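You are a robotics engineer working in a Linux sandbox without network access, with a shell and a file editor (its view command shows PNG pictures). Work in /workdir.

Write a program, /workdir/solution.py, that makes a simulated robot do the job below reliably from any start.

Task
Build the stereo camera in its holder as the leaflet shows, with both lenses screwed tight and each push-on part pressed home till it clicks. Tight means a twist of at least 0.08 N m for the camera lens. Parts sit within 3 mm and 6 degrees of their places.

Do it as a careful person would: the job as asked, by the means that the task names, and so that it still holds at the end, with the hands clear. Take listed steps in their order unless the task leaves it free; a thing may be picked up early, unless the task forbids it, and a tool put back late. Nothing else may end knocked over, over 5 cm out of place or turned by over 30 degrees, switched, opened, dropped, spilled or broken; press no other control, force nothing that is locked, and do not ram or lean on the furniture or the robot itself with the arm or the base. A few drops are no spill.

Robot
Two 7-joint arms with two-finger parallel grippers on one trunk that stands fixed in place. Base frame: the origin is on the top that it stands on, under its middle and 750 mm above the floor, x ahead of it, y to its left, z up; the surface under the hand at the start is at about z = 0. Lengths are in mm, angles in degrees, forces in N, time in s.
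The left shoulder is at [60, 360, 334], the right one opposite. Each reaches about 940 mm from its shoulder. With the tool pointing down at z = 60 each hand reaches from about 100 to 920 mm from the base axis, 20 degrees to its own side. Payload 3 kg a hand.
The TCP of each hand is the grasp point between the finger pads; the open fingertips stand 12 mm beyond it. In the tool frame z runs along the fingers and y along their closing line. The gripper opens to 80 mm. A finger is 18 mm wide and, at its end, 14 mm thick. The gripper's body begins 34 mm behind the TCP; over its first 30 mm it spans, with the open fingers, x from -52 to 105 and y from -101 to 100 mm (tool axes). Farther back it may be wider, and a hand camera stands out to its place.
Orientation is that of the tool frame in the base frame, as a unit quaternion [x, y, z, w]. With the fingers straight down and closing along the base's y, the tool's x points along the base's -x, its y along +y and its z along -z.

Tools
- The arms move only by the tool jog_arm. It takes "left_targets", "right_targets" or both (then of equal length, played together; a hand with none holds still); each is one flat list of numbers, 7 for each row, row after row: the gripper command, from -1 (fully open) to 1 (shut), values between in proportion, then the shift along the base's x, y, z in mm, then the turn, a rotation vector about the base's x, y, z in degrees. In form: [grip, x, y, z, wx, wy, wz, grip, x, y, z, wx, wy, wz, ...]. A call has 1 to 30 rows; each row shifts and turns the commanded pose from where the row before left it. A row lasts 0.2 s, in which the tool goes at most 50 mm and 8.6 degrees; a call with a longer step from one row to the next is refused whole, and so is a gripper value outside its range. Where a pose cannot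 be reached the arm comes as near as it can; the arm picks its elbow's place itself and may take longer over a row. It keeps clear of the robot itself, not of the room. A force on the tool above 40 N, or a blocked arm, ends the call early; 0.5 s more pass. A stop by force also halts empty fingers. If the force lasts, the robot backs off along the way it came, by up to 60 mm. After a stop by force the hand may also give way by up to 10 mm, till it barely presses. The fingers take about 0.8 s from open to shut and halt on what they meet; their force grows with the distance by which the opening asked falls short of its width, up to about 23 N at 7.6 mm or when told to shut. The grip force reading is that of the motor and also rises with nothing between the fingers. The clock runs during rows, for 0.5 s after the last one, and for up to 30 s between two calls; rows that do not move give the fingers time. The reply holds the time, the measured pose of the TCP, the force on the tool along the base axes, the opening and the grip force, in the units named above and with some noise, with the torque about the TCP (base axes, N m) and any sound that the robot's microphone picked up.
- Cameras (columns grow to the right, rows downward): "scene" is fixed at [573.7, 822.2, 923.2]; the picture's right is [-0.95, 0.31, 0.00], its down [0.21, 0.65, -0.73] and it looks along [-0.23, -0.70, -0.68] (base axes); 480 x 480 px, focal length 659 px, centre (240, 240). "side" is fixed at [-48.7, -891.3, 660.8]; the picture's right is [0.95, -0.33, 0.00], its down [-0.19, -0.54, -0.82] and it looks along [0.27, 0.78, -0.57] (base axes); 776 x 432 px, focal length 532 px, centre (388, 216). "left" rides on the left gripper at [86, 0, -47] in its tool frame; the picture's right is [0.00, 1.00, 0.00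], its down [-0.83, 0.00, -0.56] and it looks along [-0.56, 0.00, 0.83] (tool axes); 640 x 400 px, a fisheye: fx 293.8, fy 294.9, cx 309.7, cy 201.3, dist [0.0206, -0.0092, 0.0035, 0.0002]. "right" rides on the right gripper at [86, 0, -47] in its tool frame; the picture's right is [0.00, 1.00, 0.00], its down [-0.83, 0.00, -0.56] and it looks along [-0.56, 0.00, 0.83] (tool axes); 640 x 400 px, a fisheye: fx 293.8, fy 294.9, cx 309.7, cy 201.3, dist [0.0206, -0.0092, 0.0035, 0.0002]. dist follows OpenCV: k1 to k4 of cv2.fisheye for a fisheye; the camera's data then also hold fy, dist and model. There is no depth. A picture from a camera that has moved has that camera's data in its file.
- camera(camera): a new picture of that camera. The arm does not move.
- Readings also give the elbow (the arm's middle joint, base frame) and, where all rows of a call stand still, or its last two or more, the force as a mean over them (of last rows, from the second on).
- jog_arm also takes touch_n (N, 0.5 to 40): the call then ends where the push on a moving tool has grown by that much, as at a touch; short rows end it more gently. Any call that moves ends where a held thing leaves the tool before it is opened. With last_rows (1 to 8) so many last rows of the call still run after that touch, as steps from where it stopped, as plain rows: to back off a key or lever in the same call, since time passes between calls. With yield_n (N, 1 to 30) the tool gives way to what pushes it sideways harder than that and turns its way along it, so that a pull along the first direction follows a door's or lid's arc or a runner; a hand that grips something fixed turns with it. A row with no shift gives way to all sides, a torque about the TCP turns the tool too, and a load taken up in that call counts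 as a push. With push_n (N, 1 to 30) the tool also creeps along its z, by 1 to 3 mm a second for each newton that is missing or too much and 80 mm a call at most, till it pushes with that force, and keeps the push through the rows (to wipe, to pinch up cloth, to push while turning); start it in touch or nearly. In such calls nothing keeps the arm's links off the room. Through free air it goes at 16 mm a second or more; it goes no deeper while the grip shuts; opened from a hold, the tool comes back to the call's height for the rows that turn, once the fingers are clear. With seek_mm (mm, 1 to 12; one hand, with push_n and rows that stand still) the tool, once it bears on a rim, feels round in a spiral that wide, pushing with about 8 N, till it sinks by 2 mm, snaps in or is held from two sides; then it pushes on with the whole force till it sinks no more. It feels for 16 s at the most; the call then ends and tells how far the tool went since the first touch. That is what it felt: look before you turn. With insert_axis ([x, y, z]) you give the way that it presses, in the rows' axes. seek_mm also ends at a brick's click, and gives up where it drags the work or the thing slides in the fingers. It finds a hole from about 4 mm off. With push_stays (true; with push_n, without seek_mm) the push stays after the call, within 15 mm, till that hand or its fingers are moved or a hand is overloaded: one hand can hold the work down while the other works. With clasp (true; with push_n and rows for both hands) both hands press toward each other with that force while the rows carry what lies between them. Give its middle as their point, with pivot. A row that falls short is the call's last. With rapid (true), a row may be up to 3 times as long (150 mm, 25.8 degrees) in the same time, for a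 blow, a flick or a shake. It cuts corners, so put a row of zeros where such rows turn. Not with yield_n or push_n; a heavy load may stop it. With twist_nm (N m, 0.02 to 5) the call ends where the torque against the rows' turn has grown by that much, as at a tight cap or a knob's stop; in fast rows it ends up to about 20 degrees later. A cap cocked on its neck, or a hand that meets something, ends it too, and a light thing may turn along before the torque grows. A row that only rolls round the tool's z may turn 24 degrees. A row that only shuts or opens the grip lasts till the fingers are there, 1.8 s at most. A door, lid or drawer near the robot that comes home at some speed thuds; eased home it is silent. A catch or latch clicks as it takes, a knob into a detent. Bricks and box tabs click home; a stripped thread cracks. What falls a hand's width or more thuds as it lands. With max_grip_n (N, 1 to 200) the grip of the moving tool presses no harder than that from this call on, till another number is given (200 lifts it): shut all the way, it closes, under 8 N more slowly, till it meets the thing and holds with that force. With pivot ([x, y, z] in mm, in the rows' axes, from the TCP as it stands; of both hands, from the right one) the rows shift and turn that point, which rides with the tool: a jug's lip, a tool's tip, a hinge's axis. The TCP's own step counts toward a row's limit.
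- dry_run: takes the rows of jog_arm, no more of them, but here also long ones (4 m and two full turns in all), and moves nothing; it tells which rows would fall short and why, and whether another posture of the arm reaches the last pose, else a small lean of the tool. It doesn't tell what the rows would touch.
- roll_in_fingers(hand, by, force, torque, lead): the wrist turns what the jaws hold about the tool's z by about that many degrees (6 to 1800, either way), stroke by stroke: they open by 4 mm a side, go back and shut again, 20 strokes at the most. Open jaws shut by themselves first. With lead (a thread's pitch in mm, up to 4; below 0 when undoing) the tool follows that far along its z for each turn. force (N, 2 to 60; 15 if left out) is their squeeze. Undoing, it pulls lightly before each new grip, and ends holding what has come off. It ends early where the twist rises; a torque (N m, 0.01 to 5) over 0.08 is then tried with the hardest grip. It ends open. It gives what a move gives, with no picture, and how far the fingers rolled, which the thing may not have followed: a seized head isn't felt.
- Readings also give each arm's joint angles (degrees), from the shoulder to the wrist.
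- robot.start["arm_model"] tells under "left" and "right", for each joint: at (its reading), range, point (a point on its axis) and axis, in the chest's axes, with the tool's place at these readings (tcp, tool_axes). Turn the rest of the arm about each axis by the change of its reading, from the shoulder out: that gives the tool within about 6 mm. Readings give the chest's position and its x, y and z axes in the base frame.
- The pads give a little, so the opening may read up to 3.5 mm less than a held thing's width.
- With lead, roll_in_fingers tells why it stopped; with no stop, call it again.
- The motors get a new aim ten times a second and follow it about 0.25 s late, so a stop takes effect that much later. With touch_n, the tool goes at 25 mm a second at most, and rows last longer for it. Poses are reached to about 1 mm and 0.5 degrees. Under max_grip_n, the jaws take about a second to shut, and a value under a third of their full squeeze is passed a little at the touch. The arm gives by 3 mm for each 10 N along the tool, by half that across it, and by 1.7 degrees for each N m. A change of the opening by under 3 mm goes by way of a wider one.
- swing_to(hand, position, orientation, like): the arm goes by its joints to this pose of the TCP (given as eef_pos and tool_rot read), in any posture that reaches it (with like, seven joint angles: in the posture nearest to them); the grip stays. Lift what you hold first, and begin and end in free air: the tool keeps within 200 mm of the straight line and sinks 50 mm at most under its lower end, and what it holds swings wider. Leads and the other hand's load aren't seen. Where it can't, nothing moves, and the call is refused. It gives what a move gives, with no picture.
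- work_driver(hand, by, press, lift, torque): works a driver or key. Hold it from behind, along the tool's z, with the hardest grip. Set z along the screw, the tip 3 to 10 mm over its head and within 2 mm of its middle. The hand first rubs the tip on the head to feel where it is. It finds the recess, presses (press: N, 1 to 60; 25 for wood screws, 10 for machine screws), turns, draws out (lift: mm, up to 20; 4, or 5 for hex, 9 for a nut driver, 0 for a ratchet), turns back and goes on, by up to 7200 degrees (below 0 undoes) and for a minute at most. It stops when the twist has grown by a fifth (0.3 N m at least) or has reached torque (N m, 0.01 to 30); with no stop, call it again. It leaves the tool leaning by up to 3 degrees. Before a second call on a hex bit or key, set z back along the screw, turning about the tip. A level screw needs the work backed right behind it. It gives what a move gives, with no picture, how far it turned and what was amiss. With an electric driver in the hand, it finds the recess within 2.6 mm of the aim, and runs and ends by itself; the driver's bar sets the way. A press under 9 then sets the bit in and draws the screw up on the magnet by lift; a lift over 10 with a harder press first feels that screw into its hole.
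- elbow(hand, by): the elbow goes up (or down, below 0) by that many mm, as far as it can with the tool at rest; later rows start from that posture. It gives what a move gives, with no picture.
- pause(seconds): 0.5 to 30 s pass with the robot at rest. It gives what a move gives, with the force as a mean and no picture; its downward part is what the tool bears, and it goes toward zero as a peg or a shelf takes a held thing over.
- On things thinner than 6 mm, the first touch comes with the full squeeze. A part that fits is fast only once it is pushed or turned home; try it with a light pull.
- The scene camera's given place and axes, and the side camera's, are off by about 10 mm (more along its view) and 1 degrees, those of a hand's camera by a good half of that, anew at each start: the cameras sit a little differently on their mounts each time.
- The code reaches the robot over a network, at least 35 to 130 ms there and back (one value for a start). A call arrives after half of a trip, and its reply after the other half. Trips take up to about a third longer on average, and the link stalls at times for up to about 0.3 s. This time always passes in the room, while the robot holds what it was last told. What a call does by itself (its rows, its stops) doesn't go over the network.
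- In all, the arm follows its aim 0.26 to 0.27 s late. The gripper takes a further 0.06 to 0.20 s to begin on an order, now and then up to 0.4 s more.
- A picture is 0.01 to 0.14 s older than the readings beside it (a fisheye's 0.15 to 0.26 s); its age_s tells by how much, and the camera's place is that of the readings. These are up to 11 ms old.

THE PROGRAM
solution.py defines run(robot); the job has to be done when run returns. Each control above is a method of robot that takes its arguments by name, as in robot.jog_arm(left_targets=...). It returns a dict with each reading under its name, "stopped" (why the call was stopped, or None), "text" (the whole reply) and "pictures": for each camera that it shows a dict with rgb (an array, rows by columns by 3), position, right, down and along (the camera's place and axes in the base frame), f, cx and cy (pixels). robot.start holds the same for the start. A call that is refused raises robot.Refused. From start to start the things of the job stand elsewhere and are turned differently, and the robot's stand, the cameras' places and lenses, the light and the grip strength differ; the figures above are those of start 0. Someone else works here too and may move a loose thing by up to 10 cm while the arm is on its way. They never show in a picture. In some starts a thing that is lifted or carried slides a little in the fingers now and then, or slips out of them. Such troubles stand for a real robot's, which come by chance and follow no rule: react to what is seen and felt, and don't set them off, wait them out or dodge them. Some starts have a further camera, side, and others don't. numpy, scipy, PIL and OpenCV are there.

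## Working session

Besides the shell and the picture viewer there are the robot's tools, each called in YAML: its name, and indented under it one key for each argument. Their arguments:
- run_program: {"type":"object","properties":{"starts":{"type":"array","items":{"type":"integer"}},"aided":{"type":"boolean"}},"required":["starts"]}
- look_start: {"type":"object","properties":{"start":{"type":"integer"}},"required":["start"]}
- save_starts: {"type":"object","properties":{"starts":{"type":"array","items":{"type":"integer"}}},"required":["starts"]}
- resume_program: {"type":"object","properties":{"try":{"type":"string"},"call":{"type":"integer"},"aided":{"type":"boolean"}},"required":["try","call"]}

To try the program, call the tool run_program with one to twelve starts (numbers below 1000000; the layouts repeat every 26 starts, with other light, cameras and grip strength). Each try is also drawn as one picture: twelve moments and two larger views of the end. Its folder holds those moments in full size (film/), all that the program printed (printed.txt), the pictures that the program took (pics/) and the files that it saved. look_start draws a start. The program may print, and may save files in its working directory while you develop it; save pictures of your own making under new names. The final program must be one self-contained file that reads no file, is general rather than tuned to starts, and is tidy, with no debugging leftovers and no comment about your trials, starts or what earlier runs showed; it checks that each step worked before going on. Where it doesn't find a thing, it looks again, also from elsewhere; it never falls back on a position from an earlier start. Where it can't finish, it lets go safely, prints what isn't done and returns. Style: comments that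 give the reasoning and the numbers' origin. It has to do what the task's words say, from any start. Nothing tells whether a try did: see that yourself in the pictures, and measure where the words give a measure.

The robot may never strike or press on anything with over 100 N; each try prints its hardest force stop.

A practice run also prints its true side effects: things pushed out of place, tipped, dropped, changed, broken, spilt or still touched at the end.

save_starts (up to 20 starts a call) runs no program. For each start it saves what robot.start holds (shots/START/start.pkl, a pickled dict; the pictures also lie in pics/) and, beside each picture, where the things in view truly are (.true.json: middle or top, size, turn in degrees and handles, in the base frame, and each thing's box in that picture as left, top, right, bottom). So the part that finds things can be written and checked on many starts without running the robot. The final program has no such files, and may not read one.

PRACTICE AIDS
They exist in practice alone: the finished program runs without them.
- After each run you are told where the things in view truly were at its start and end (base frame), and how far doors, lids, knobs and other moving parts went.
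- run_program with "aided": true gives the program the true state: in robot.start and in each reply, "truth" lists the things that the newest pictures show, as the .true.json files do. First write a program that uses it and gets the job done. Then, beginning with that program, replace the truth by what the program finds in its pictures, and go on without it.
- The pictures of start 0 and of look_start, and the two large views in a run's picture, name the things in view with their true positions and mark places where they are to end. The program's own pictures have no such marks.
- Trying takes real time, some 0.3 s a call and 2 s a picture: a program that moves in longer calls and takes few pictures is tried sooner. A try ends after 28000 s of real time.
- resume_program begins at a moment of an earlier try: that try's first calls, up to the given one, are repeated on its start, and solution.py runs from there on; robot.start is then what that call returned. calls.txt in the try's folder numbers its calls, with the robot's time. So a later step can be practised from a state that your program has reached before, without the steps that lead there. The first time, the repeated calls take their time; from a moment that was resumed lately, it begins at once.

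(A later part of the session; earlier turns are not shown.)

```bash
cd /workdir; cat src/10_geometry.py src/25_parts.py src/40_hand.py
```

```text
import copy
import functools
import itertools
import math
from dataclasses import dataclass

import cv2
import numpy as np
from scipy.ndimage import grey_opening, minimum_filter1d
from scipy.spatial.transform import Rotation


# ---------------------------------------------------------------------------------------------
# Poses (4 x 4 matrices; mm and degrees throughout)
# ---------------------------------------------------------------------------------------------

def pose(x=0.0, y=0.0, z=0.0, rx=0.0, ry=0.0, rz=0.0):
    """A shift, and a turn given as a rotation vector."""
    m = np.eye(4)
    m[:3, :3] = cv2.Rodrigues(np.radians(np.array([rx, ry, rz], float)))[0]
    m[:3, 3] = x, y, z
    return m


def inverse(m):
    out = np.eye(4)
    out[:3, :3] = m[:3, :3].T
    out[:3, 3] = -m[:3, :3].T @ m[:3, 3]
    return out


def carry(m, points):
    return np.asarray(points, float) @ m[:3, :3].T + m[:3, 3]


def shifted(m, x=0.0, y=0.0, z=0.0):
    """The same pose, moved along the base axes."""
    out = m.copy()
    out[:3, 3] += x, y, z
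    return out


def turn_between(a, b):
    """The rotation vector, about the base axes, that takes pose a to pose b."""
    return Rotation.from_matrix(b[:3, :3] @ a[:3, :3].T).as_rotvec(degrees=True)


def yaw_of(m):
    """The heading of a pose, read from its y axis, which a tool pointing down shares with the base."""
    return math.degrees(math.atan2(-m[0, 1], m[1, 1]))


def lean_of(m):
    return math.degrees(math.acos(min(1.0, abs(m[2, 2]))))


def wrap(angle, period=360.0):
    return (angle + period / 2) % period - period / 2


def apart(a, b):
    """The distance between two poses, seen from above."""
    return math.hypot(a[0, 3] - b[0, 3], a[1, 3] - b[1, 3])


def tool_down(x, y, z, yaw=0.0, tip=0.0):
    """Fingers down; at yaw 0 the camera trails toward the robot. A tip swings the fingers toward
    the camera's side, so that the hand leans the other way and the camera rises."""
    return pose(x, y, z, rz=yaw) @ pose(ry=180.0 + tip)


# ---------------------------------------------------------------------------------------------
# The kit. Sizes were measured in close pictures; x runs along the camera's long side.
# ---------------------------------------------------------------------------------------------

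def holder_shape():
    """The screwed-down board, its four fences and the camera's back; the origin is on the table."""
    shape = Shape(3.0).box(324, 92, 0, 12, edges="").box(270, 58, 12, 19.5, edges="top")
    shape.frame(258.4, 46.1, 26.8).frame(258.4, 46.1, 19.6)
    shape.box(34.4, 10.1, 20, 26.3, edges="top").frame(35.8, 11.7, 19.6)
    for i in (1, -1):
        shape.box(250.8, 11.7, 12, 16.6, y=35.5 * i, edges="top").box(11.6, 58.7, 12, 16.6, x=141.6 * i, edges="top")
        shape.box(264, 3, 20, 26.8, y=24.55 * i, edges="").box(3, 52, 20, 26.8, x=130.7 * i, edges="")
        for j in (1, -1):
            shape.drum(5, 20, 45, 75 * i, 14.5 * j, edges="sides").ring(7.2, 12.5, 157.3 * i, 29.5 * j)
    return shape


def processor_shape():
    shape = Shape().box(53.7, 39.7, 0, 11.4).drum(7.9, 11.4, 18.5, edges="sides foot").ring(5, 19.5)
    for i in (1, -1):
        shape.frame(6.1, 8.1, 11.4, 21 * i, 12 * i).frame(6.1, 8.1, 11.4, 21 * i, -4 * i)
    return shape


def sensor_shape():
    shape = Shape().box(37.8, 39.9, 0, 10.7).frame(16.3, 16.3, 10.7).frame(11.6, 11.6, 10.7)
    return shape.ring(5.9, 10.7, y=14.5).ring(5.9, 10.7, y=-14.5)


def mount_shape():
    shape = Shape().box(38, 40, 0, 11.4).drum(21.5, 11.4, 16.6, edges="top foot").ring(17.1, 16.6)
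    return shape.ring(5.9, 11.4, y=14.5).ring(5.9, 11.4, y=-14.5)


def lens_shape():
    return Shape(1.5).drum(16, 0, 8, edges="sides foot").drum(25.7, 8.3, 41.3).ring(25.7, 19.6).ring(25.7, 22)


def cover_shape():
    shape = Shape(3.0).box(270, 58, 0, 35.8).ring(20.4, 35.8)
    for i in (1, -1):
        shape.drum(34, 35.8, 39.6, 75 * i, edges="top foot").ring(29.1, 39.6, 75 * i)
        shape.drum(10, 35.8, 41.7, 32 * i, edges="sides foot").ring(6.5, 43.2, 32 * i)
        shape.ring(6.4, 35.8, 121 * i, 17).ring(6.4, 35.8, 121 * i, -17)
    return shape


def marker_shape():
    return Shape(1.5).drum(5.6, 0, 10, edges="sides").drum(13.7, 10, 22, edges="sides foot").ball(15.8, 28.7)


# Colours as tints (see Shot) less the table's: that way the light and the camera's cast drop out.
WHITE, GREY, BLACK = (0.25, -0.11, 0.22), (-0.72, -0.12, 0.29), (-1.2, -0.12, 0.22)
GREEN, BLUE, RED = (-0.66, -0.69, -0.1), (-0.25, -0.45, 0.65), (-0.6, 0.48, 0.0)
ORANGE, YELLOW, HOLLOW = (-0.3, 0.29, -0.23), (-0.2, 0.04, -0.33), (-1.1, 0.0, 0.0)


@dataclass(frozen=True, eq=False)
class Kind:
    name: str
    shape: Shape
    size: tuple                 # length, width, height
    face: float                 # the height at which `patches` lie
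    patches: tuple              # (colour, outer, inner): a number is a circle's diameter, a pair a rectangle
    grip: float = 0.0           # the TCP's usual height over the underside while it is held
    shallow: float = 0.0        # the fingertips reach down at least to this height
    stands_at: float = 0.0      # the underside's height as supplied: lenses and markers stand in a rack

    @property
    def round(self):
        return self.size[0] == self.size[1]


HOLDER = Kind("holder", holder_shape(), (324, 92, 46), 20, ((GREY, (266, 54), 0),))
PROCESSOR = Kind("processor module", processor_shape(), (54, 40, 20), 11, ((GREEN, (52, 38), 10),), 14.5, 6.5)
PROJECTOR = Kind("pattern projector", Shape(1.5).drum(17.6, 0, 32.8).ring(11.6, 34.1), (18, 18, 34), 30,
                 ((RED, 18, 10),), 24, 20)
SINK = Kind("heat sink", Shape().drum(31.9, 0, 13.8).ring(19, 13.8), (32, 32, 14), 14,
            ((ORANGE, 31, 20), (HOLLOW, 14, 0)), 14.5, 8)
SENSOR = Kind("image sensor", sensor_shape(), (38, 40, 11), 11, ((BLUE, (36, 38), (18, 18)),), 14.5, 5.5)
MOUNT = Kind("lens mount", mount_shape(), (38, 40, 17), 12, ((WHITE, (36, 38), 22), (HOLLOW, 13, 0)), 14.5, 6.5)
LENS = Kind("camera lens", lens_shape(), (26, 26, 42), 36, ((BLACK, 26, 14),), 32, 28, 8)
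COVER = Kind("camera cover", cover_shape(), (270, 58, 43), 36, ((WHITE, (266, 54), 24), (HOLLOW, 14, 0)), 36, 29)
LAMP = Kind("work lamp", Shape(1.5).drum(21.8, 0, 17.1, edges="sides foot").ring(16, 18.1), (22, 22, 18), 18,
            ((WHITE, 13, 0), (YELLOW, 24, 18)), 14.5, 9.5)
HOOD = Kind("lens hood", Shape().drum(41.7, 0, 29.8).ring(35.4, 29.8), (42, 42, 30), 30, ((ORANGE, 42, 35),), 22, 19)
MARKER = Kind("tracking marker", marker_shape(), (16, 16, 37), 30, ((WHITE, 14, 0),), 29, 21, 6)


@dataclass(frozen=True)
class Step:
    """One step of the leaflet. Heights are those of the part's underside, over the table."""
    kind: Kind
    seats: tuple                # x and y in the holder's frame
    z: float                    # once it is home
    entry: float                # how far above that it first meets its pins, peg or hole
    clicks: bool = False


MIDDLE, EYES = ((0, 0),), ((75, 0), (-75, 0))
STEPS = (Step(PROCESSOR, MIDDLE, 20, 7, True), Step(PROJECTOR, MIDDLE, 31.5, 9, True), Step(SINK, MIDDLE, 31.7, 34),
         Step(SENSOR, EYES, 20, 27), Step(MOUNT, EYES, 31, 16), Step(LENS, EYES, 43, 5), Step(COVER, MIDDLE, 20, 62, True),
         Step(LAMP, ((32, 0), (-32, 0)), 56, 7), Step(HOOD, EYES, 56, 26),
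         Step(MARKER, ((121, 17), (121, -17), (-121, 17), (-121, -17)), 46, 10))
STEP_OF = {step.kind: step for step in STEPS}
# ---------------------------------------------------------------------------------------------
# One arm
# ---------------------------------------------------------------------------------------------

class Trouble(Exception):
    """A step didn't work; the text says what was seen or felt."""


def rows_through(start, poses, command, step):
    """Rows that lead from start through the poses, none longer than `step` mm or the turn that goes with it."""
    rows = []
    for goal in poses:
        move = np.r_[goal[:3, 3] - start[:3, 3], turn_between(start, goal)]
        count = max(1, math.ceil(max(np.linalg.norm(move[:3]), 5.5 * np.linalg.norm(move[3:])) / step))
        rows += [[command, *(move / count)]] * count
        start = goal
    return rows


class Hand:
    def __init__(self, robot, name):
        self.robot, self.name, self.reply = robot, name, robot.start
        self.side = 1 if name == "left" else -1
        self.shoulder = np.array([60.0, 360.0 * self.side, 334.0])
        # High up in front of its own shoulder: clear of the other arm, and within the table's outline.
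        self.rest = tool_down(420, 470 * self.side, 560, 17 * self.side)
        self.mount = CAMERA_IN_TOOL.copy()      # shared with its shots, so calibration corrects them too
        self.command = max(-1.0, 1 - self.opening / 40)
        self.hue, self.offsets, self.clicks = None, [], 0

    @property
    def tool(self):
        m = np.eye(4)
        m[:3, :3] = Rotation.from_quat(self.reply[self.name + "_tool_rot"]).as_matrix()
        m[:3, 3] = self.reply[self.name + "_eef_pos"]
        return m

    @property
    def opening(self):
        return self.reply[self.name + "_grip_width"]

    @property
    def force(self):
        return np.array(self.reply[self.name + "_contact_force"])

    def polar(self, tool):
        """A tool pose as distance and bearing from the shoulder, height, yaw from that bearing, and tip.
        The yaw is given within the last joint's range, whose middle is 45 degrees off."""
        x, y = tool[0, 3] - self.shoulder[0], tool[1, 3] - self.shoulder[1]
        bearing = math.degrees(math.atan2(y, x))
        yaw = wrap(yaw_of(tool) - bearing + 45 * self.side) - 45 * self.side
        return np.array([math.hypot(x, y), bearing, tool[2, 3], yaw, math.degrees(math.atan2(tool[2, 0], -tool[2, 2]))])

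    def from_polar(self, distance, bearing, z, yaw, tip):
        x, y = self.shoulder[:2] + distance * np.array([math.cos(math.radians(bearing)), math.sin(math.radians(bearing))])
        return tool_down(x, y, z, bearing + yaw, tip)

    def note(self, reply):
        self.reply = reply
        self.clicks += "snap" in reply["text"] or "click" in reply["text"]
        return reply["stopped"]

    def jog(self, rows, **options):
        """Plays the rows; returns why they were stopped, if they were."""
        for first in range(0, len(rows), 30):
            flat = [float(value) for row in rows[first:first + 30] for value in row]
            if self.note(self.robot.jog_arm(**{self.name + "_targets": flat}, **options)):
                break
        return self.reply["stopped"]

    def still(self, count):
        return [[self.command, 0, 0, 0, 0, 0, 0]] * count

    def follow(self, poses, step=45.0):
        """Goes through free air, and ends at rest: a picture is up to 0.26 s older than its call."""
        if self.jog(rows_through(self.tool, poses, self.command, step) + self.still(1)):
            raise Trouble(f"the {self.name} hand was stopped on its way: {self.reply['stopped']}")

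    def feel_toward(self, goal, force, step=4.0):
        """Goes slowly to a pose near by, unless the push grows by `force` first; tells whether it did."""
        return bool(self.jog(rows_through(self.tool, [goal], self.command, step), touch_n=force))

    def home_in(self, goal, within, degrees=0.7):
        """Friction in the joints leaves a move 1 to 2 mm out; a few corrections take that away."""
        for _ in range(6):
            shift, turn = goal[:3, 3] - self.tool[:3, 3], turn_between(self.tool, goal)
            if math.hypot(*shift[:2]) < within and abs(shift[2]) < 1.0 and np.linalg.norm(turn) < degrees:
                return
            part_way = shifted(self.tool, *(0.8 * shift))
            part_way[:3, :3] = pose(0, 0, 0, *(0.8 * turn))[:3, :3] @ part_way[:3, :3]
            if self.jog(rows_through(self.tool, [part_way], self.command, 10.0)):
                raise Trouble(f"the {self.name} hand met something: {self.reply['stopped']}")
        if apart(goal, self.tool) > 2.5:
            raise Trouble(f"the {self.name} hand doesn't get to its place")

    def seek(self, reach):
        """Presses down lightly and feels round in a spiral for the hole or peg."""
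        self.jog(self.still(10), push_n=8, seek_mm=reach, insert_axis=[0, 0, -1])

    def aim_opening(self, opening):
        """The fingers go to this opening with the next move."""
        self.command = float(np.clip(1 - opening / 40, -1, 1))

    def set_opening(self, opening):
        self.aim_opening(opening)
        self.jog(self.still(1))

    def could_follow(self, poses):
        """Asks the robot, which knows its joints and its own outline, whether every pose is in reach."""
        rows = rows_through(self.tool, poses[(len(poses) - 1) % (1 + len(poses) // 30)::1 + len(poses) // 30],
                            self.command, 4000.0)
        try:
            reply = self.robot.dry_run(**{self.name + "_targets": [float(value) for row in rows for value in row]})
        except self.robot.Refused:
            return False
        return "every row is in reach" in reply["text"]

    def look(self):
        picture = self.robot.camera(camera=self.name)["pictures"][self.name]
        u, _, vt = np.linalg.svd(np.array([picture["right"], picture["down"], picture["along"]]).T)
        stated = np.eye(4)
        stated[:3, :3], stated[:3, 3] = u @ vt, picture["position"]
        # The camera's stated place follows the tool with less noise than the readings, but at a steady offset.
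        tool = stated @ inverse(CAMERA_IN_TOOL)
        self.offsets.append(self.tool[:3, 3] - tool[:3, 3])
        shot = Shot(picture, shifted(tool, *np.median(self.offsets, axis=0)), self.mount, self.opening)
        shot.table = table_tint(shot, self.hue)
        if self.hue is None:
            self.hue = shot.table[1:]
        return shot
```

```bash
cd /workdir; cat src/50_bench.py src/70_survey.py; cat dev/spy.py dev/run_job.py dev/mk.sh dev/vplan.py dev/scene.py dev/why.py
```

```text
# ---------------------------------------------------------------------------------------------
# What stands where, and where a hand has room
# ---------------------------------------------------------------------------------------------

MARGINS = (1.5, 3.0, 5.0, 8.0, 15.0)        # sideways gaps that the relief is tested for
# The robot keeps its hands this far from the axes of its two columns (found with dry runs).
COLUMN_RADIUS = 103.0
COLUMNS = np.array([(60.0, 360.0), (60.0, -360.0)])
POLE = Shape().box(160, 100, 0, 400, x=-25, edges="")       # the camera pole and its clamp, between the arms


def skin(low, high, spacing):
    """Points on the faces of a box."""
    axes = [np.linspace(a, b, 2 + int((b - a) / spacing)) for a, b in zip(low, high)]
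    points = np.stack(np.meshgrid(*axes), -1).reshape(-1, 3)
    return points[((points == low) | (points == high)).any(1)]


# In the tool frame, as measured in side pictures: housing, camera, the block opposite it, and the wrist.
HAND_SKIN = np.vstack([skin((-22, -102, -105), (22, 102, -33.5), 8), skin((70, -16, -90), (96, 16, -50), 8),
                       skin((90, -16, -90), (110, 16, -66), 8), skin((-54, -16, -82), (-22, 16, -45), 8),
                       skin((-42, -42, -290), (42, 42, -105), 14)])
# One finger, from its pad outward: 14 mm thick at the end, slanting away to 30 mm at the housing.
FINGER_SKIN = np.vstack([skin((-9, 0, -7), (9, 14, 12), 4), skin((-10, 8, -16), (10, 21, -9), 4),
                         skin((-10, 14, -31), (10, 30, -18), 5)])


@functools.cache
def hand_points(opening):
    finger = FINGER_SKIN + (0, opening / 2, 0)
    return np.vstack([finger, finger * (1, -1, 1), HAND_SKIN])


@dataclass(eq=False)
class Thing:
    kind: Kind
    place: np.ndarray           # where it is, or was last before it was lifted
    seated: bool = False
    held: np.ndarray = None     # its pose in the tool frame, while it is in a hand


class Relief:
    """The height of everything on the table. Hands come from above, so that is all they need to miss."""

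    def __init__(self, walls, solids):
        heights = walls.copy()
        for shape, place in solids:
            for corners in shape.hulls():
                corners = carry(place, corners)
                patch = np.zeros_like(heights)
                outline = np.rint(16 * (corners[:, 1::-1] - (PLAN_Y[0, 0], PLAN_X[0, 0])) / CELL).astype(np.int32)
                cv2.fillConvexPoly(patch, cv2.convexHull(outline), corners[:, 2].max(), shift=4)
                heights = np.maximum(heights, patch)
        self.grown = []
        for margin in MARGINS:
            steps = np.arange(-8, 9) * CELL
            self.grown.append(cv2.dilate(heights, (np.hypot(*np.meshgrid(steps, steps)) <= margin).astype(np.uint8)))

    def room(self, points):
        """The widest margin by which the points miss everything; 0 if they don't."""
        (rows, columns), z = cells(points), points[:, 2] - 1.5
        for margin, heights in zip(MARGINS[::-1], self.grown[::-1]):
            low = z < heights[rows, columns]
            if not low.any():
                return margin
            rows, columns, z = rows[low], columns[low], z[low]
        return 0.0

    def rise(self, points):
        """How far the points must be raised to pass everything, by the widest margin."""
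        return (self.grown[-1][cells(points)] - points[:, 2]).max()


def leaflet_walls(shots, cover):
    """Heights for the two leaflet stands behind the parts, which show as broad pale areas. Either is
    270 high, leans away at 26 degrees near the table and keeps 65 mm behind its front edge at the top."""
    off = abs(carry(inverse(cover), np.dstack([PLAN_X, PLAN_Y, 0 * PLAN_X])))
    pale = (plan_view(shots, 0.0)[..., 2] > 0.11) & (PLAN_X > 370) & ((off[..., 0] > 150) | (off[..., 1] > 42))
    pale = cv2.morphologyEx(pale.astype(np.uint8), cv2.MORPH_CLOSE, np.ones((3, 3)))
    # Only what is broader than any part stays, with the corners that this sieve would round off.
    pale &= cv2.dilate(cv2.morphologyEx(pale, cv2.MORPH_OPEN, np.ones((23, 31))), np.ones((19, 19)))
    # Dark print leaves gaps in the front edge; those under 120 mm are bridged.
    front = minimum_filter1d(grey_opening(np.where(pale, PLAN_X, 620.0).min(0), 60), 7)
    return np.where(PLAN_X > front + 65, 270, np.clip((PLAN_X - front + 1) / 0.49, 0, None)).astype(np.float32)


def rack_under(things):
    """The rack (280 x 40 x 16), placed by the lenses and markers that stand in it."""
    spots = np.array([t.place[:2, 3] for t in things if t.kind.stands_at])
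    along = np.linalg.svd(spots - spots.mean(0))[2][0]
    spread = (spots - spots.mean(0)) @ along
    x, y = spots.mean(0) + along * (spread.max() + spread.min()) / 2
    return Shape().box(290, 42, 0, 16, edges=""), pose(x, y, rz=math.degrees(math.atan2(along[1], along[0])))
# ---------------------------------------------------------------------------------------------
# Looking the bench over
# ---------------------------------------------------------------------------------------------

# The order of search: plain things first, so that they can rule out look-alikes at their places.
SEARCH_ORDER = (PROCESSOR, SENSOR, PROJECTOR, HOOD, SINK, MOUNT, LENS, LAMP, MARKER)
SURE = 0.3                  # real parts reach a quality of 0.4 to 0.9, stray spots 0.25
# TCP places for the left hand, mirrored for the right; a zigzag, so one view shows what the fingers hide in another.
VIEWS = ((330, 470), (440, 280), (330, 90))
MORE_VIEWS = ((440, 520), (340, 280), (430, 30), (220, 60))
VIEW_HEIGHT = 310.0         # over the leaflets
# Yaw and tip of the close views that calibrate a camera; the second set is added if the first isn't enough.
CALIBRATION_ANGLES = (((-65, 0), (0, 30), (65, 0), (0, -10)), ((-40, 25), (40, 25), (85, 15), (-85, 15)))


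class Bench:
    """What is known of the table, and the moves that both hands need."""

    def __init__(self, robot):
        self.hands = [Hand(robot, "left"), Hand(robot, "right")]
        self.holder, self.rack, self.things = None, None, []
        # Until the leaflets have been seen, anything may be as high as they are.
        self.walls = np.full(PLAN_X.shape, 270, np.float32)

    def seats(self, step):
        return [self.holder.place @ pose(x, y, step.z) for x, y in step.seats]

    def loose(self, *kinds):
        return [t for t in self.things if not t.seated and (t.kind in kinds or not kinds)]

    def relief(self, *without, finished=False):
        """The relief without these things; `finished` adds the camera as it will be."""
        solids = [(t.kind.shape, t.place) for t in [self.holder] + self.things if t and t not in without]
        solids += [(step.kind.shape, seat) for step in STEPS[:-1] if finished for seat in self.seats(step)]
        return Relief(self.walls, solids + [(POLE, pose())] + ([self.rack] if self.rack else []))

    def travel(self, hand, goal, load=None):
        """Takes a hand to a pose, after sending the other one out of the way."""
        self.make_way_for(hand)
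        points = hand_points(round(max(hand.opening, 40 * (1 - hand.command))))
        if load:
            points = np.vstack([points, carry(load.held, np.vstack([load.kind.shape.points, *load.kind.shape.hulls()]))])
        hand.follow(route(hand, hand.tool, goal, self.relief(load), points))

    def park(self, hand):
        if np.linalg.norm((hand.tool - hand.rest)[:3, 3]) > 20:
            hand.follow(route(hand, hand.tool, hand.rest, self.relief(), hand_points(round(hand.opening))))

    def make_way_for(self, hand):
        self.park(self.hands[hand is self.hands[0]])

    def overview(self, views):
        shots = []
        for hand in self.hands:
            for x, y in views:
                hand.aim_opening(4)     # nearly shut fingers hide least
                self.travel(hand, tool_down(x, y * hand.side, VIEW_HEIGHT, 0, 34))     # the camera looks straight down
                shots.append(hand.look())
        return shots

    def vacant(self, *without):
        """The cells where the middle of a loose part could be."""
        taken = self.relief(*without).grown[1] > 17     # the rack is lower than that, and has parts in it
        for x, y in COLUMNS:
            taken |= np.hypot(PLAN_X - x, PLAN_Y - y) < 80
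        return ~taken & (PLAN_X > 10)

    def find_big_things(self, shots):
        """Finds the holder, the cover and the leaflets. Each is fitted in one shot, so this works even
        before the cameras are calibrated."""
        found = finds(shots, HOLDER, (PLAN_X > 100) & (PLAN_X < 520), 2, 1)
        cover = self.find_cover(shots, 1)
        if found and found[0][0] > SURE and cover:
            self.holder, self.walls = Thing(HOLDER, found[0][1]), leaflet_walls(shots, cover.place)
        return self.holder

    def take_stock(self, shots):
        """Finds all small parts that aren't seated yet; returns the names of those that are missing."""
        self.things, missing = [t for t in self.things if t.seated or t.kind is COVER], []
        for kind in SEARCH_ORDER:
            count = len(STEP_OF[kind].seats) - sum(t.kind is kind for t in self.things)
            for quality, place in finds(shots, kind, self.vacant(), count + 3) if count else ():
                crowded = any(apart(place, t.place) < 0.45 * (kind.size[1] + t.kind.size[1]) for t in self.things)
                if count and quality > SURE and not crowded:
                    self.things.append(Thing(kind, place))
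                    count -= 1
            missing += [kind.name] * count
        return missing

    def find_cover(self, shots, views):
        self.things = [t for t in self.things if t.seated or t.kind is not COVER]
        if not any(t.kind is COVER for t in self.things):
            found = finds(shots, COVER, (PLAN_X > 100) & (PLAN_X < 520), 2, views)
            self.things += [Thing(COVER, place) for quality, place in found[:1] if quality > SURE]
        return next((t for t in self.things if t.kind is COVER), None)

    def find_loose_parts(self, shots):
        known = self.things
        for more in ((), MORE_VIEWS):
            shots = shots + self.overview(more)
            missing = self.take_stock(shots) if self.find_cover(shots, 3) else [COVER.name]
            if not missing:
                return
            self.things = known
        raise Trouble("not to be seen: " + ", ".join(missing))

    def calibrate(self, hand, far_shots):
        """Looks at the holder with the hand turned and tipped several ways, and so finds the camera's seat.
        Returns the holder's place."""
        relief, points = self.relief(), hand_points(4)
        shots = [min(far_shots, key=lambda shot: apart(shot.camera, self.holder.place))]
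        self.make_way_for(hand)
        for angles in CALIBRATION_ANGLES:
            for yaw, tip in angles:
                views = []
                for along in range(-140, 141, 20):
                    distance, bearing = hand.polar(self.holder.place @ pose(x=along))[:2]
                    tool = hand.from_polar(distance, bearing, 130, yaw, tip)
                    skin_there = carry(tool, points)
                    if relief.room(skin_there) == MARGINS[-1]:
                        views.append((strain(hand, tool) + crowding(skin_there) + abs(along) / 100, along, tool))
                for cost, _, tool in sorted(views)[:6]:
                    if cost < math.inf and hand.could_follow(route(hand, hand.tool, tool, relief, points)):
                        self.travel(hand, tool)
                        shots.append(hand.look())
                        break
            holder = calibrate_on_holder(shots, self.holder.place)
            if holder is not None:
                return holder
        raise Trouble(f"the {hand.name} camera's pictures of the holder don't agree")

    def survey(self):
        for hand in self.hands:     # straight up first: a hand may start beside a leaflet
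            hand.follow([shifted(hand.tool, z=max(0.0, 380 - hand.tool[2, 3]))])
        shots = self.overview(VIEWS)
        if not self.find_big_things(shots) and not self.find_big_things(shots + self.overview(MORE_VIEWS)):
            raise Trouble("the holder and the cover aren't both to be seen")
        holders = [self.calibrate(hand, [s for s in shots if s.mount is hand.mount]) for hand in self.hands[::-1]]
        if apart(*holders) > 3:
            raise Trouble("the two hands see the holder at different places")
        self.holder.place = pose(*np.mean(holders, axis=0)[:2, 3], rz=np.mean([yaw_of(place) for place in holders]))
        self.find_loose_parts(shots)
        self.walls, self.rack = leaflet_walls(shots, self.loose(COVER)[0].place), rack_under(self.things)
import pickle, re, time, traceback
np.set_printoptions(suppress=True, precision=2, linewidth=200)
def short(t):
    return ' | '.join(l[:(75 if l.startswith("stopped in") else 260)] for l in t.split('\n') if l.strip() and not re.match(r'(left|right)_(eef|tool|contact|moment|grip|joint|elbow|mean)|chest|time|stops so far|(left|right) joints allow',l))
class Spy:
    """Logs every call of the program."""
    def __init__(s,robot):
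        s.robot=robot; s.start=robot.start; s.Refused=robot.Refused; s.n=0; s.pics=[]; s.truth={}; s.log=open('spy.txt','w'); s.last=dict(robot.start); s.t0=time.time()
    def say(s,*a): print(*a,file=s.log,flush=True)
    def __getattr__(s,name):
        f=getattr(s.robot,name)
        def call(**kw):
            s.n+=1
            try: r=f(**kw)
            except s.Refused as e:
                s.say(s.n,name,'REFUSED',e); raise
            h=kw.get('hand') or kw.get('camera') or ('left' if 'left_targets' in kw else 'right')
            rows=np.array(kw.get(h+'_targets',[0]*7)).reshape(-1,7); opt={k:v for k,v in kw.items() if 'targets' not in k}
            for t in r.get('truth') or []: s.truth[(t['name'],tuple(t['centre']))]=t
            if r.get('truth'): s.seen=r['truth']
            if name=='camera':
                s.say(s.n,'camera',h)
            elif name=='dry_run': s.say(s.n,'dry',h,len(rows),short(r['text'])[:200])
            else:
                s.last=r; m=np.eye(4); m[:3,:3]=Rotation.from_quat(r[h+'_tool_rot']).as_matrix()
                s.say(s.n,name[:3],h[0],len(rows),'g%.2f'%rows[-1,0],opt or '','t%.0f'%r['time'],np.array(r[h+'_eef_pos']),'yaw%.0f tip%.0f'%(yaw_of(m),math.degrees(math.atan2(m[2,0],-m[2,2]))),'F',np.array(r[h+'_contact_force']),'w',r[h+'_grip_width'],'q',np.round(r[h+'_joint angles']).astype(int),short(r['text']))
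            return r
        return call
def fmt(s): return '%s y%d t%d s%d h%d o%d c%.1f'%(s.hand.name[0],s.hand.polar(s.tool)[3],*s.grasp.hold[:3],s.opening-s.grasp.width,s.cost)
def run(robot):
    global say
    spy=Spy(robot); say=lambda *a: spy.say('   #',*a); B=Builder(spy); b=B.bench; shots=[]
    look=Hand.look
    def look2(self):
        got=[]
        class R: 
            def camera(_,**kw):
                r=spy.camera(**kw); got.append(r); return r
        self.robot=R(); sh=look(self); self.robot=spy
        shots.append((self.name,got[0]['pictures'][self.name],sh.tool,self.opening,sh.table,spy.n,[(t.kind.name,t.place,t.seated,t.held) for t in b.things],got[0].get('truth'))); return sh
    Hand.look=look2
    survey=Bench.survey; D={}
    def survey2(self):
        survey(self)
        say('SURVEY',self.holder.place[:2,3],'%.2f'%yaw_of(self.holder.place),[(inverse(CAMERA_IN_TOOL)@h.mount)[:3,3] for h in self.hands],'cpu %.0f'%time.process_time())
        D.update(mounts=[h.mount for h in b.hands],holder=b.holder.place,things=[(t.kind.name,t.place) for t in b.things],walls=b.walls)
    Bench.survey=survey2
    try: B.build(); say('DONE')
    except Exception: say('FAILED',traceback.format_exc())
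    say('REAL %.0f cpu %.0f'%(time.time()-spy.t0,time.process_time()))
    pickle.dump(dict(D,shots=shots,truth=list(spy.truth.values())),open('scene.pkl','wb'))
#!/bin/bash
cd /workdir; { for f in src/[0-8]*.py; do cat $f; echo; echo; done; cat dev/spy.py -; } > solution.py
exec(open('/workdir/dev/scene.py').read())
import time
def reach(self,s):
    pts=carry(s.tool,hand_points(s.opening)); return np.linalg.norm(pts[:,None,:2]-COLUMNS,axis=2).min()>=103
Planner.reachable=reach
for d in sys.argv[1:]:
    b=bench_of(d); P=Planner(b); out=[]; t0=time.time(); nrel=0
    def show(tag,thing,plan): out.append(tag+'%s%s: '%(thing.kind.name.split()[-1],thing.place[:2,3].round())+' > '.join(map(fmt,plan[1:]))+' via %s'%plan[2].place[:2,3].round())
    for st in STEPS:
        if st.kind is LENS:
            for t in b.loose(LAMP,HOOD):
                while P.shut_in_later(t):
                    th,plan=t,P.aside(t)
                    if plan is P.NO_PLAN: th,plan=P.unblock(t)
                    if plan is P.NO_PLAN: out.append('!! shut in %s'%t.place[:2,3].round()); break
                    show('EARLY ',th,plan); th.place=plan[2].place; nrel+=1
        seats=b.seats(st)
        while seats:
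            try: thing,plan=P.next_move(st.kind,seats)
            except Trouble as e:
                things=b.loose(st.kind); out.append('!!%s %s'%(e,[t.place[:2,3].round() for t in things])); thing=things[0]; thing.place=seats.pop(); thing.seated=True; continue
            nrel+=len(plan)>3
            if plan[0]-5*(len(plan)>3)>7 or thing.kind is not st.kind: show('',thing,plan)
            thing.place=plan[2].place; thing.seated=len(plan)==3; seats=[s for s in seats if s is not thing.place]
    print(d[-7:],b.holder.place[:2,3].round(),'%.0fs'%(time.time()-t0),'relays',nrel); [print('    ',o) for o in out]; sys.stdout.flush()
exec(open('/workdir/dev/data.py').read())
class FakeRobot:
    start=pickle.load(open('/workdir/shots/0/start.pkl','rb'))
def scene(d,fresh=False):
    D=pickle.load(open(d+'/scene.pkl','rb')); b=Bench(FakeRobot); shots=[]
    for h,m in zip(b.hands,D['mounts']):
        if not fresh: h.mount[:]=m
    for n,p,tool,w,tab,*more in D['shots']:
        sh=Shot(p,tool,b.hands[n=='right'].mount,w); sh.table=tab; sh.rgb=p['rgb']; sh.name=n; sh.more=more; shots.append(sh)
    return D,b,shots
def recal(b,shots,verbose=True):
    far=[s for s in shots if s.tool[2,3]>250]
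    H=finds(far[:6],HOLDER,(PLAN_X>100)&(PLAN_X<520),2)[0][1]; out=[]
    for h in b.hands:
        mine=[min([s for s in far[:6] if s.name==h.name],key=lambda s:apart(s.camera,H))]+[s for s in shots if s.name==h.name and s.tool[2,3]<250]
        P=calibrate_on_holder(mine,H); d=inverse(CAMERA_IN_TOOL)@h.mount; out.append(P)
        if verbose: print('CAL',h.name,len(mine),P[:3,3],'%.2f'%yaw_of(P),d[:3,3],turn_between(np.eye(4),d))
    return out
BYNAME={k.name:k for k in KINDS}
def bench_of(d):
    D=pickle.load(open(d+'/scene.pkl','rb')); b=Bench(FakeRobot)
    b.holder=Thing(HOLDER,D['holder']); b.things=[Thing(BYNAME[n],p) for n,p in D['things']]; b.walls=D['walls']; b.rack=rack_under(b.things)
    return b
def fmt(s): return '%s y%d t%d s%d h%d o%d c%.1f'%(s.hand.name[0],s.hand.polar(s.tool)[3],*s.grasp.hold[:3],s.opening-s.grasp.width,s.cost)
exec(open('/workdir/dev/scene.py').read())
def advance(b,upto):
    for st in STEPS:
        if st.kind.name.endswith(upto): return st
        for t,(x,y) in zip([t for t in b.things if t.kind is st.kind],st.seats): t.place=b.holder.place@pose(x,y,st.z); t.seated=True
if __name__=='__main__':
    b=bench_of(sys.argv[1]); st=advance(b,sys.argv[2])
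    for t in [t for t in b.things if t.kind is st.kind]:
        print('pick',t.place[:2,3],[fmt(s) for s in stances(b.hands,b.relief(t),st.kind,t.place,PICK_GAPS)][:8])
    for x,y in st.seats:
        p=b.holder.place@pose(x,y,st.z); print('seat',p[:2,3],[fmt(s) for s in stances(b.hands,b.relief(),st.kind,p,RELEASE_GAPS,max(30,st.entry+10))][:8])
```

```bash
cd /workdir; cat src/20_shapes.py src/30_vision.py
```

```text
# ---------------------------------------------------------------------------------------------
# Shapes: a few solids and the edges that a picture shows of them
# ---------------------------------------------------------------------------------------------

class Shape:
    """Built up by chained calls. The origin is the middle of the underside, z is up."""

    def __init__(self, spacing=2.0):
        self.spacing = spacing          # between two sample points on an edge
        self.boxes, self.drums, self.balls, self.outlined_drums = [], [], [], []
        self.points, self.tangents = np.zeros((0, 3)), np.zeros((0, 3))

    def _add(self, points, tangents):
        self.points = np.vstack([self.points, points])
        self.tangents = np.vstack([self.tangents, tangents])
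        return self

    def line(self, a, b):
        a, b = np.array(a, float), np.array(b, float)
        length = np.linalg.norm(b - a)
        count = max(1, int(length / self.spacing - 0.37))
        along = (np.arange(count) + 1.0) / (count + 1.0)
        return self._add(a + along[:, None] * (b - a), np.tile((b - a) / length, (count, 1)))

    def frame(self, length, width, z, x=0.0, y=0.0):
        corners = [(x + i * length / 2, y + j * width / 2, z) for i, j in ((1, 1), (-1, 1), (-1, -1), (1, -1))]
        for k in range(4):
            self.line(corners[k - 1], corners[k])
        return self

    def ring(self, diameter, z, x=0.0, y=0.0):
        count = max(8, 4 * int(diameter * math.pi / self.spacing / 4 + 0.5))
        angle = (np.arange(count) + 0.5) * 2 * math.pi / count
        c, s, zero = np.cos(angle), np.sin(angle), np.zeros(count)
        return self._add(np.c_[x + c * diameter / 2, y + s * diameter / 2, zero + z], np.c_[-s, c, zero])

    def box(self, length, width, low, high, x=0.0, y=0.0, edges="top sides foot"):
        self.boxes.append([(x - length / 2, y - width / 2, low), (x + length / 2, y + width / 2, high)])
        if "top" in edges:
            self.frame(length, width, high, x, y)
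        if "foot" in edges:
            self.frame(length, width, low, x, y)
        if "sides" in edges:
            for cx in (x - length / 2, x + length / 2):
                for cy in (y - width / 2, y + width / 2):
                    self.line((cx, cy, low), (cx, cy, high))
        return self

    def drum(self, diameter, low, high, x=0.0, y=0.0, edges="top sides foot"):
        self.drums.append((x, y, diameter / 2, low, high))
        if "top" in edges:
            self.ring(diameter, high, x, y)
        if "foot" in edges:
            self.ring(diameter, low, x, y)
        if "sides" in edges:
            self.outlined_drums.append(self.drums[-1])
        return self

    def ball(self, diameter, z):
        self.balls.append((z, diameter / 2))
        return self

    def crosswise(self):
        """The same solids, without the edges that run along x."""
        shape, across = copy.copy(self), abs(self.tangents[:, 0]) < 0.9
        shape.points, shape.tangents = self.points[across], self.tangents[across]
        return shape

    def hulls(self):
        """For each solid, points that span it."""
        angle = np.linspace(0, 2 * math.pi, 16, endpoint=False)
        for low, high in self.boxes:
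            yield np.array(list(itertools.product(*zip(low, high))), float)
        for x, y, radius, low, high in self.drums + [(0, 0, r, z - r, z + r) for z, r in self.balls]:
            yield np.array([(x + radius * math.cos(a), y + radius * math.sin(a), z) for a in angle for z in (low, high)])

    def edges(self, eye):
        """Sample points and their tangents, with the outlines that round solids have from the eye."""
        points, tangents = [self.points], [self.tangents]
        for x, y, radius, low, high in self.outlined_drums:
            distance = math.hypot(eye[0] - x, eye[1] - y)
            if distance > 1.5 * radius:
                count = max(1, int((high - low) / self.spacing - 0.37))
                z = low + (high - low) * (np.arange(count) + 1.0) / (count + 1.0)
                for side in (1, -1):
                    angle = math.atan2(eye[1] - y, eye[0] - x) + side * math.acos(radius / distance)
                    points.append(np.c_[0 * z + x + radius * math.cos(angle), 0 * z + y + radius * math.sin(angle), z])
                    tangents.append(np.tile([0.0, 0.0, 1.0], (count, 1)))
        for z, radius in self.balls:
            sight = eye - (0.0, 0.0, z)
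            distance = np.linalg.norm(sight)
            u, v = np.linalg.svd(sight[None])[2][1:]
            angle = np.linspace(0, 2 * math.pi, 32, endpoint=False)[:, None]
            sine = radius / distance
            points.append((0.0, 0.0, z) + sight * sine ** 2
                          + radius * math.sqrt(1 - sine ** 2) * (u * np.cos(angle) + v * np.sin(angle)))
            tangents.append(v * np.cos(angle) - u * np.sin(angle))
        return np.vstack(points), np.vstack(tangents)

    def hides(self, points, eye, grow=-0.25):
        """Which points have a solid between them and the eye. Solids are shrunk a little by default,
        so that none hides its own edges."""
        way = eye - points
        way[np.abs(way) < 1e-9] = 1e-9
        hidden = np.zeros(len(points), bool)
        for low, high in self.boxes:
            a, b = (np.subtract(low, grow) - points) / way, (np.add(high, grow) - points) / way
            hidden |= np.maximum(np.minimum(a, b).max(1), 0) < np.minimum(np.maximum(a, b).min(1), 1)
        flat = (way[:, :2] ** 2).sum(1)
        for x, y, radius, low, high in self.drums:
            a, b = (low - grow - points[:, 2]) / way[:, 2], (high + grow - points[:, 2]) / way[:, 2]
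            first, last = np.maximum(np.minimum(a, b), 0), np.minimum(np.maximum(a, b), 1)
            off = points[:, :2] - (x, y)
            nearest = np.clip(-(off * way[:, :2]).sum(1) / flat, first, last)
            hidden |= (first < last) & (np.linalg.norm(off + nearest[:, None] * way[:, :2], axis=1) < radius + grow)
        for z, radius in self.balls:
            off = points - (0.0, 0.0, z)
            nearest = np.clip(-(off * way).sum(1) / (way ** 2).sum(1), 0, 1)
            hidden |= np.linalg.norm(off + nearest[:, None] * way, axis=1) < radius + grow
        return hidden


# ---------------------------------------------------------------------------------------------
# Pictures, and fitting shapes to them
# ---------------------------------------------------------------------------------------------

# The hand camera in the tool frame, as the robot's description gives it (34.25 degrees of slant).
CAMERA_IN_TOOL = pose(86.0, 0.0, -47.0, ry=-34.25) @ pose(rz=90.0)
FISHEYE_FIELD = 60.0        # degrees off the axis; the picture's corners are black from about 62 on
WIDE_FIT = (8.0, 6.0, 4.0, 3.0, 2.0, 1.5)       # how far edges are sought in each round of a fit, in pixels
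EDGE_CONTRAST = 2.5         # grey levels per pixel that count as an edge, above the grain


def finger_shape(opening):
    """What the fingers hide, in the tool frame: the pads and the links that slant away above them."""
    shape = Shape()
    for side in (1, -1):
        shape.box(18, 15, -13, 12, y=side * (opening / 2 + 7.5), edges="")
        shape.box(22, 40, -45, -7, y=side * (opening / 2 + 23), edges="")
    return shape


class Shot:
    """One picture of a hand camera, with the tool's pose and the camera's seat on the tool."""

    def __init__(self, picture, tool, mount, opening):
        self.tool, self.mount, self.fingers = tool, mount, finger_shape(opening)
        self.focal = np.float32([picture["f"], picture["fy"]])
        self.centre = np.float32([picture["cx"], picture["cy"]])
        self.dist = np.float32(picture["dist"])
        smooth = cv2.GaussianBlur(picture["rgb"].astype(np.float32), (0, 0), 0.7)
        # Tones serve for edges: brightness and two colour differences, scaled to a common exposure.
        gain = np.float32(170.0 / max(60.0, np.percentile(smooth[::4, ::4].mean(2), 80)))
        self.tones = gain * smooth @ np.float32([[0.33, 0.7, -0.4], [0.34, -0.7, -0.4], [0.33, 0.0, 0.8]])
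        # Tints serve for colours: the logarithms of brightness, red over green and blue over green.
        self.tints = np.log(smooth + 6) @ np.float32([[1 / 3, 1, 0], [1 / 3, -1, -1], [1 / 3, 0, 1]])
        rows, columns = smooth.shape[:2]
        coarse = np.dstack(np.meshgrid(np.arange(2.0, columns, 4), np.arange(2.0, rows, 4)))
        far = carry(inverse(tool), self.camera[:3, 3] + 500 * self.rays(coarse)).reshape(-1, 3)
        free = self.shows(coarse) & ~self.fingers.hides(far, mount[:3, 3], 5).reshape(coarse.shape[:2])
        self.free = cv2.resize(free.astype(np.float32), (columns, rows))
        self.table = None           # the table's tint; the hand that took the picture fills it in

    @property
    def camera(self):
        return self.tool @ self.mount

    def _spread(self, angle):
        k, square = self.dist, angle * angle
        return 1 + square * (k[0] + square * (k[1] + square * (k[2] + square * k[3])))

    def pixels(self, points):
        """Where points, given in the camera's frame, fall in the picture."""
        radius = np.hypot(points[..., 0], points[..., 1]) + 1e-9
        angle = np.arctan2(radius, points[..., 2])
        return points[..., :2] * (angle * self._spread(angle) / radius)[..., None] * self.focal + self.centre

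    def project(self, points):
        return self.pixels(carry(inverse(self.camera), points))

    def rays(self, pixels):
        """The directions, in the base frame, that pixels look along."""
        flat = (np.asarray(pixels, float) - self.centre) / self.focal
        reach = np.linalg.norm(flat, axis=-1) + 1e-9
        angle = reach
        for _ in range(4):
            angle = reach / self._spread(angle)
        rays = np.concatenate([flat * (np.sin(angle) / reach)[..., None], np.cos(angle)[..., None]], -1)
        return rays @ self.camera[:3, :3].T

    def tints_at(self, points):
        """The tints at an array of points (two leading axes), and a weight that is 0 where the picture
        doesn't show them and falls to a half at 20 degrees off the vertical."""
        sight = (points - self.camera[:3, 3]).astype(np.float32)
        pixels = self.pixels(sight @ self.camera[:3, :3].astype(np.float32))
        steep = (sight[..., 2] ** 2 / np.einsum("ijk,ijk->ij", sight, sight)) ** 6
        return sample(self.tints, pixels), steep * (sample(self.free, pixels) > 0.9)

    def shows(self, pixels, margin=4):
        rows, columns = self.tones.shape[:2]
        x, y = pixels[..., 0], pixels[..., 1]
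        round_part = np.linalg.norm((pixels - self.centre) / self.focal, axis=-1) < math.radians(FISHEYE_FIELD)
        return round_part & (x > margin) & (x < columns - 1 - margin) & (y > margin) & (y < rows - 1 - margin)


def sample(image, pixels):
    """The image at an array of pixel places (two leading axes), interpolated."""
    return cv2.remap(image, np.ascontiguousarray(pixels, np.float32), None, cv2.INTER_LINEAR,
                     borderMode=cv2.BORDER_REPLICATE)


class Sighting:
    """A shape as one picture should show it. Screens are (shape, pose) pairs that may stand before it."""

    def __init__(self, shot, shape, screens=()):
        self.shot, self.shape, self.screens = shot, shape, screens

    def unhidden(self, points, seen):
        """Which of the shape's points the camera sees, with the shape at pose `seen` in its frame."""
        shot = self.shot
        in_camera = carry(seen, points)
        free = shot.shows(shot.pixels(in_camera)) & ~self.shape.hides(points, inverse(seen)[:3, 3])
        free &= ~shot.fingers.hides(carry(shot.mount, in_camera), shot.mount[:3, 3], 0.5)
        for shape, place in self.screens:
            to_screen = inverse(place) @ shot.camera
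            free &= ~shape.hides(carry(to_screen, in_camera), to_screen[:3, 3], 0.3)
        return free

    def outline(self, seen):
        """The visible edge points, their pixels and their normals in the picture."""
        points, tangents = self.shape.edges(inverse(seen)[:3, 3])
        free = self.unhidden(points, seen)
        points, tangents = points[free], tangents[free]
        pixels = self.shot.pixels(carry(seen, points))
        along = self.shot.pixels(carry(seen, points + 0.1 * tangents)) - pixels
        along /= np.linalg.norm(along, axis=1, keepdims=True) + 1e-9
        return points, pixels, np.c_[-along[:, 1], along[:, 0]]

    def match(self, seen, reach):
        """For each edge point, the picture's edge within `reach` pixels across it, and a weight."""
        points, pixels, normals = self.outline(seen)
        if not len(points):
            return points, pixels, normals, np.zeros(0)
        steps = np.arange(-reach - 1.0, reach + 1.01, 0.5)
        across = pixels[:, None] + steps[None, :, None] * normals[:, None]
        along = np.c_[normals[:, 1], -normals[:, 0]][:, None]
        profile = sum(sample(self.shot.tones, across + k * along) for k in (-1.0, 0.0, 1.0)) / 3
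        slope = np.linalg.norm(profile[:, 2:] - profile[:, :-2], axis=2)
        before, here, after, steps = slope[:, :-2], slope[:, 1:-1], slope[:, 2:], steps[2:-2]
        peak = (here >= before) & (here > after) & (here > EDGE_CONTRAST)
        # Near edges are preferred to strong ones, or a bold neighbour would draw the fit away.
        best = np.argmax(peak * np.sqrt(here) * np.exp(-(steps / reach) ** 2), axis=1)
        pick = np.arange(len(points)), best
        bend = np.minimum(before[pick] - 2 * here[pick] + after[pick], -1e-6)
        offset = steps[best] + 0.25 * np.clip((before[pick] - after[pick]) / bend, -1, 1)
        return points, pixels + offset[:, None] * normals, normals, peak[pick] * np.minimum(here[pick] / 10.0, 1.0)

    def search(self, seen, trials, apart_by):
        """How well the outline lies on the picture's edges after each trial move (in the shape's frame).
        The picture is blurred to suit trials that are that many mm apart."""
        blur = max(1.0, 0.6 * apart_by * self.shot.focal[0] / np.linalg.norm(seen[:3, 3]))
        points, pixels, normals = self.outline(seen)
        if len(points) < 8:
            return np.zeros(len(trials))
        stride = 1 + len(points) // 160
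        points, normals = points[::stride], normals[::stride].astype(np.float32)
        moves = seen @ trials
        pixels = self.shot.pixels(points @ moves[:, :3, :3].transpose(0, 2, 1) + moves[:, None, :3, 3])
        tones = cv2.GaussianBlur(self.shot.tones, (0, 0), blur)
        step = np.linalg.norm(sample(tones, pixels + blur * normals) - sample(tones, pixels - blur * normals), axis=2)
        return (step / (step + 20.0) * self.shot.shows(pixels)).mean(1)


def fit(sightings, seen_at, spread, reaches=(4.0, 3.0, 2.0, 1.5)):
    """Finds the unknowns that lay all outlines on the pictures' edges.

    seen_at(unknowns) gives each sighting's pose in its camera's frame. The unknowns start at 0 and are
    expected within `spread`. Returns them, the share of the visible edge points that found an edge,
    and their standard errors.
    """
    unknowns, prior = np.zeros(len(spread)), np.diag(1.0 / np.square(spread))
    for reach in reaches:
        matches = [s.match(seen, reach) for s, seen in zip(sightings, seen_at(unknowns))]
        strength = np.concatenate([m[3] for m in matches])
        if len(strength) < 8:
            return unknowns, 0.0, np.array(spread, float)

        def misses(values):
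            return np.concatenate([((s.shot.pixels(carry(seen, points)) - found) * normals).sum(1) for
                                   s, seen, (points, found, normals, _) in zip(sightings, seen_at(values), matches)])

        miss = misses(unknowns)
        slopes = np.array([(misses(unknowns + step) - miss) / 0.01 for step in 0.01 * np.eye(len(spread))]).T
        change = np.zeros(len(spread))
        for _ in range(6):
            weight = strength / (1 + ((miss + slopes @ change) / (0.3 * reach)) ** 2)
            normal = slopes.T @ (slopes * weight[:, None]) + prior
            change = -np.linalg.solve(normal, slopes.T @ (weight * miss) + prior @ unknowns)
        unknowns = unknowns + change
    share = np.mean((strength > 0) & (np.abs(miss + slopes @ change) < 1.0))
    return unknowns, float(share), np.sqrt(np.diag(np.linalg.inv(normal)))
```

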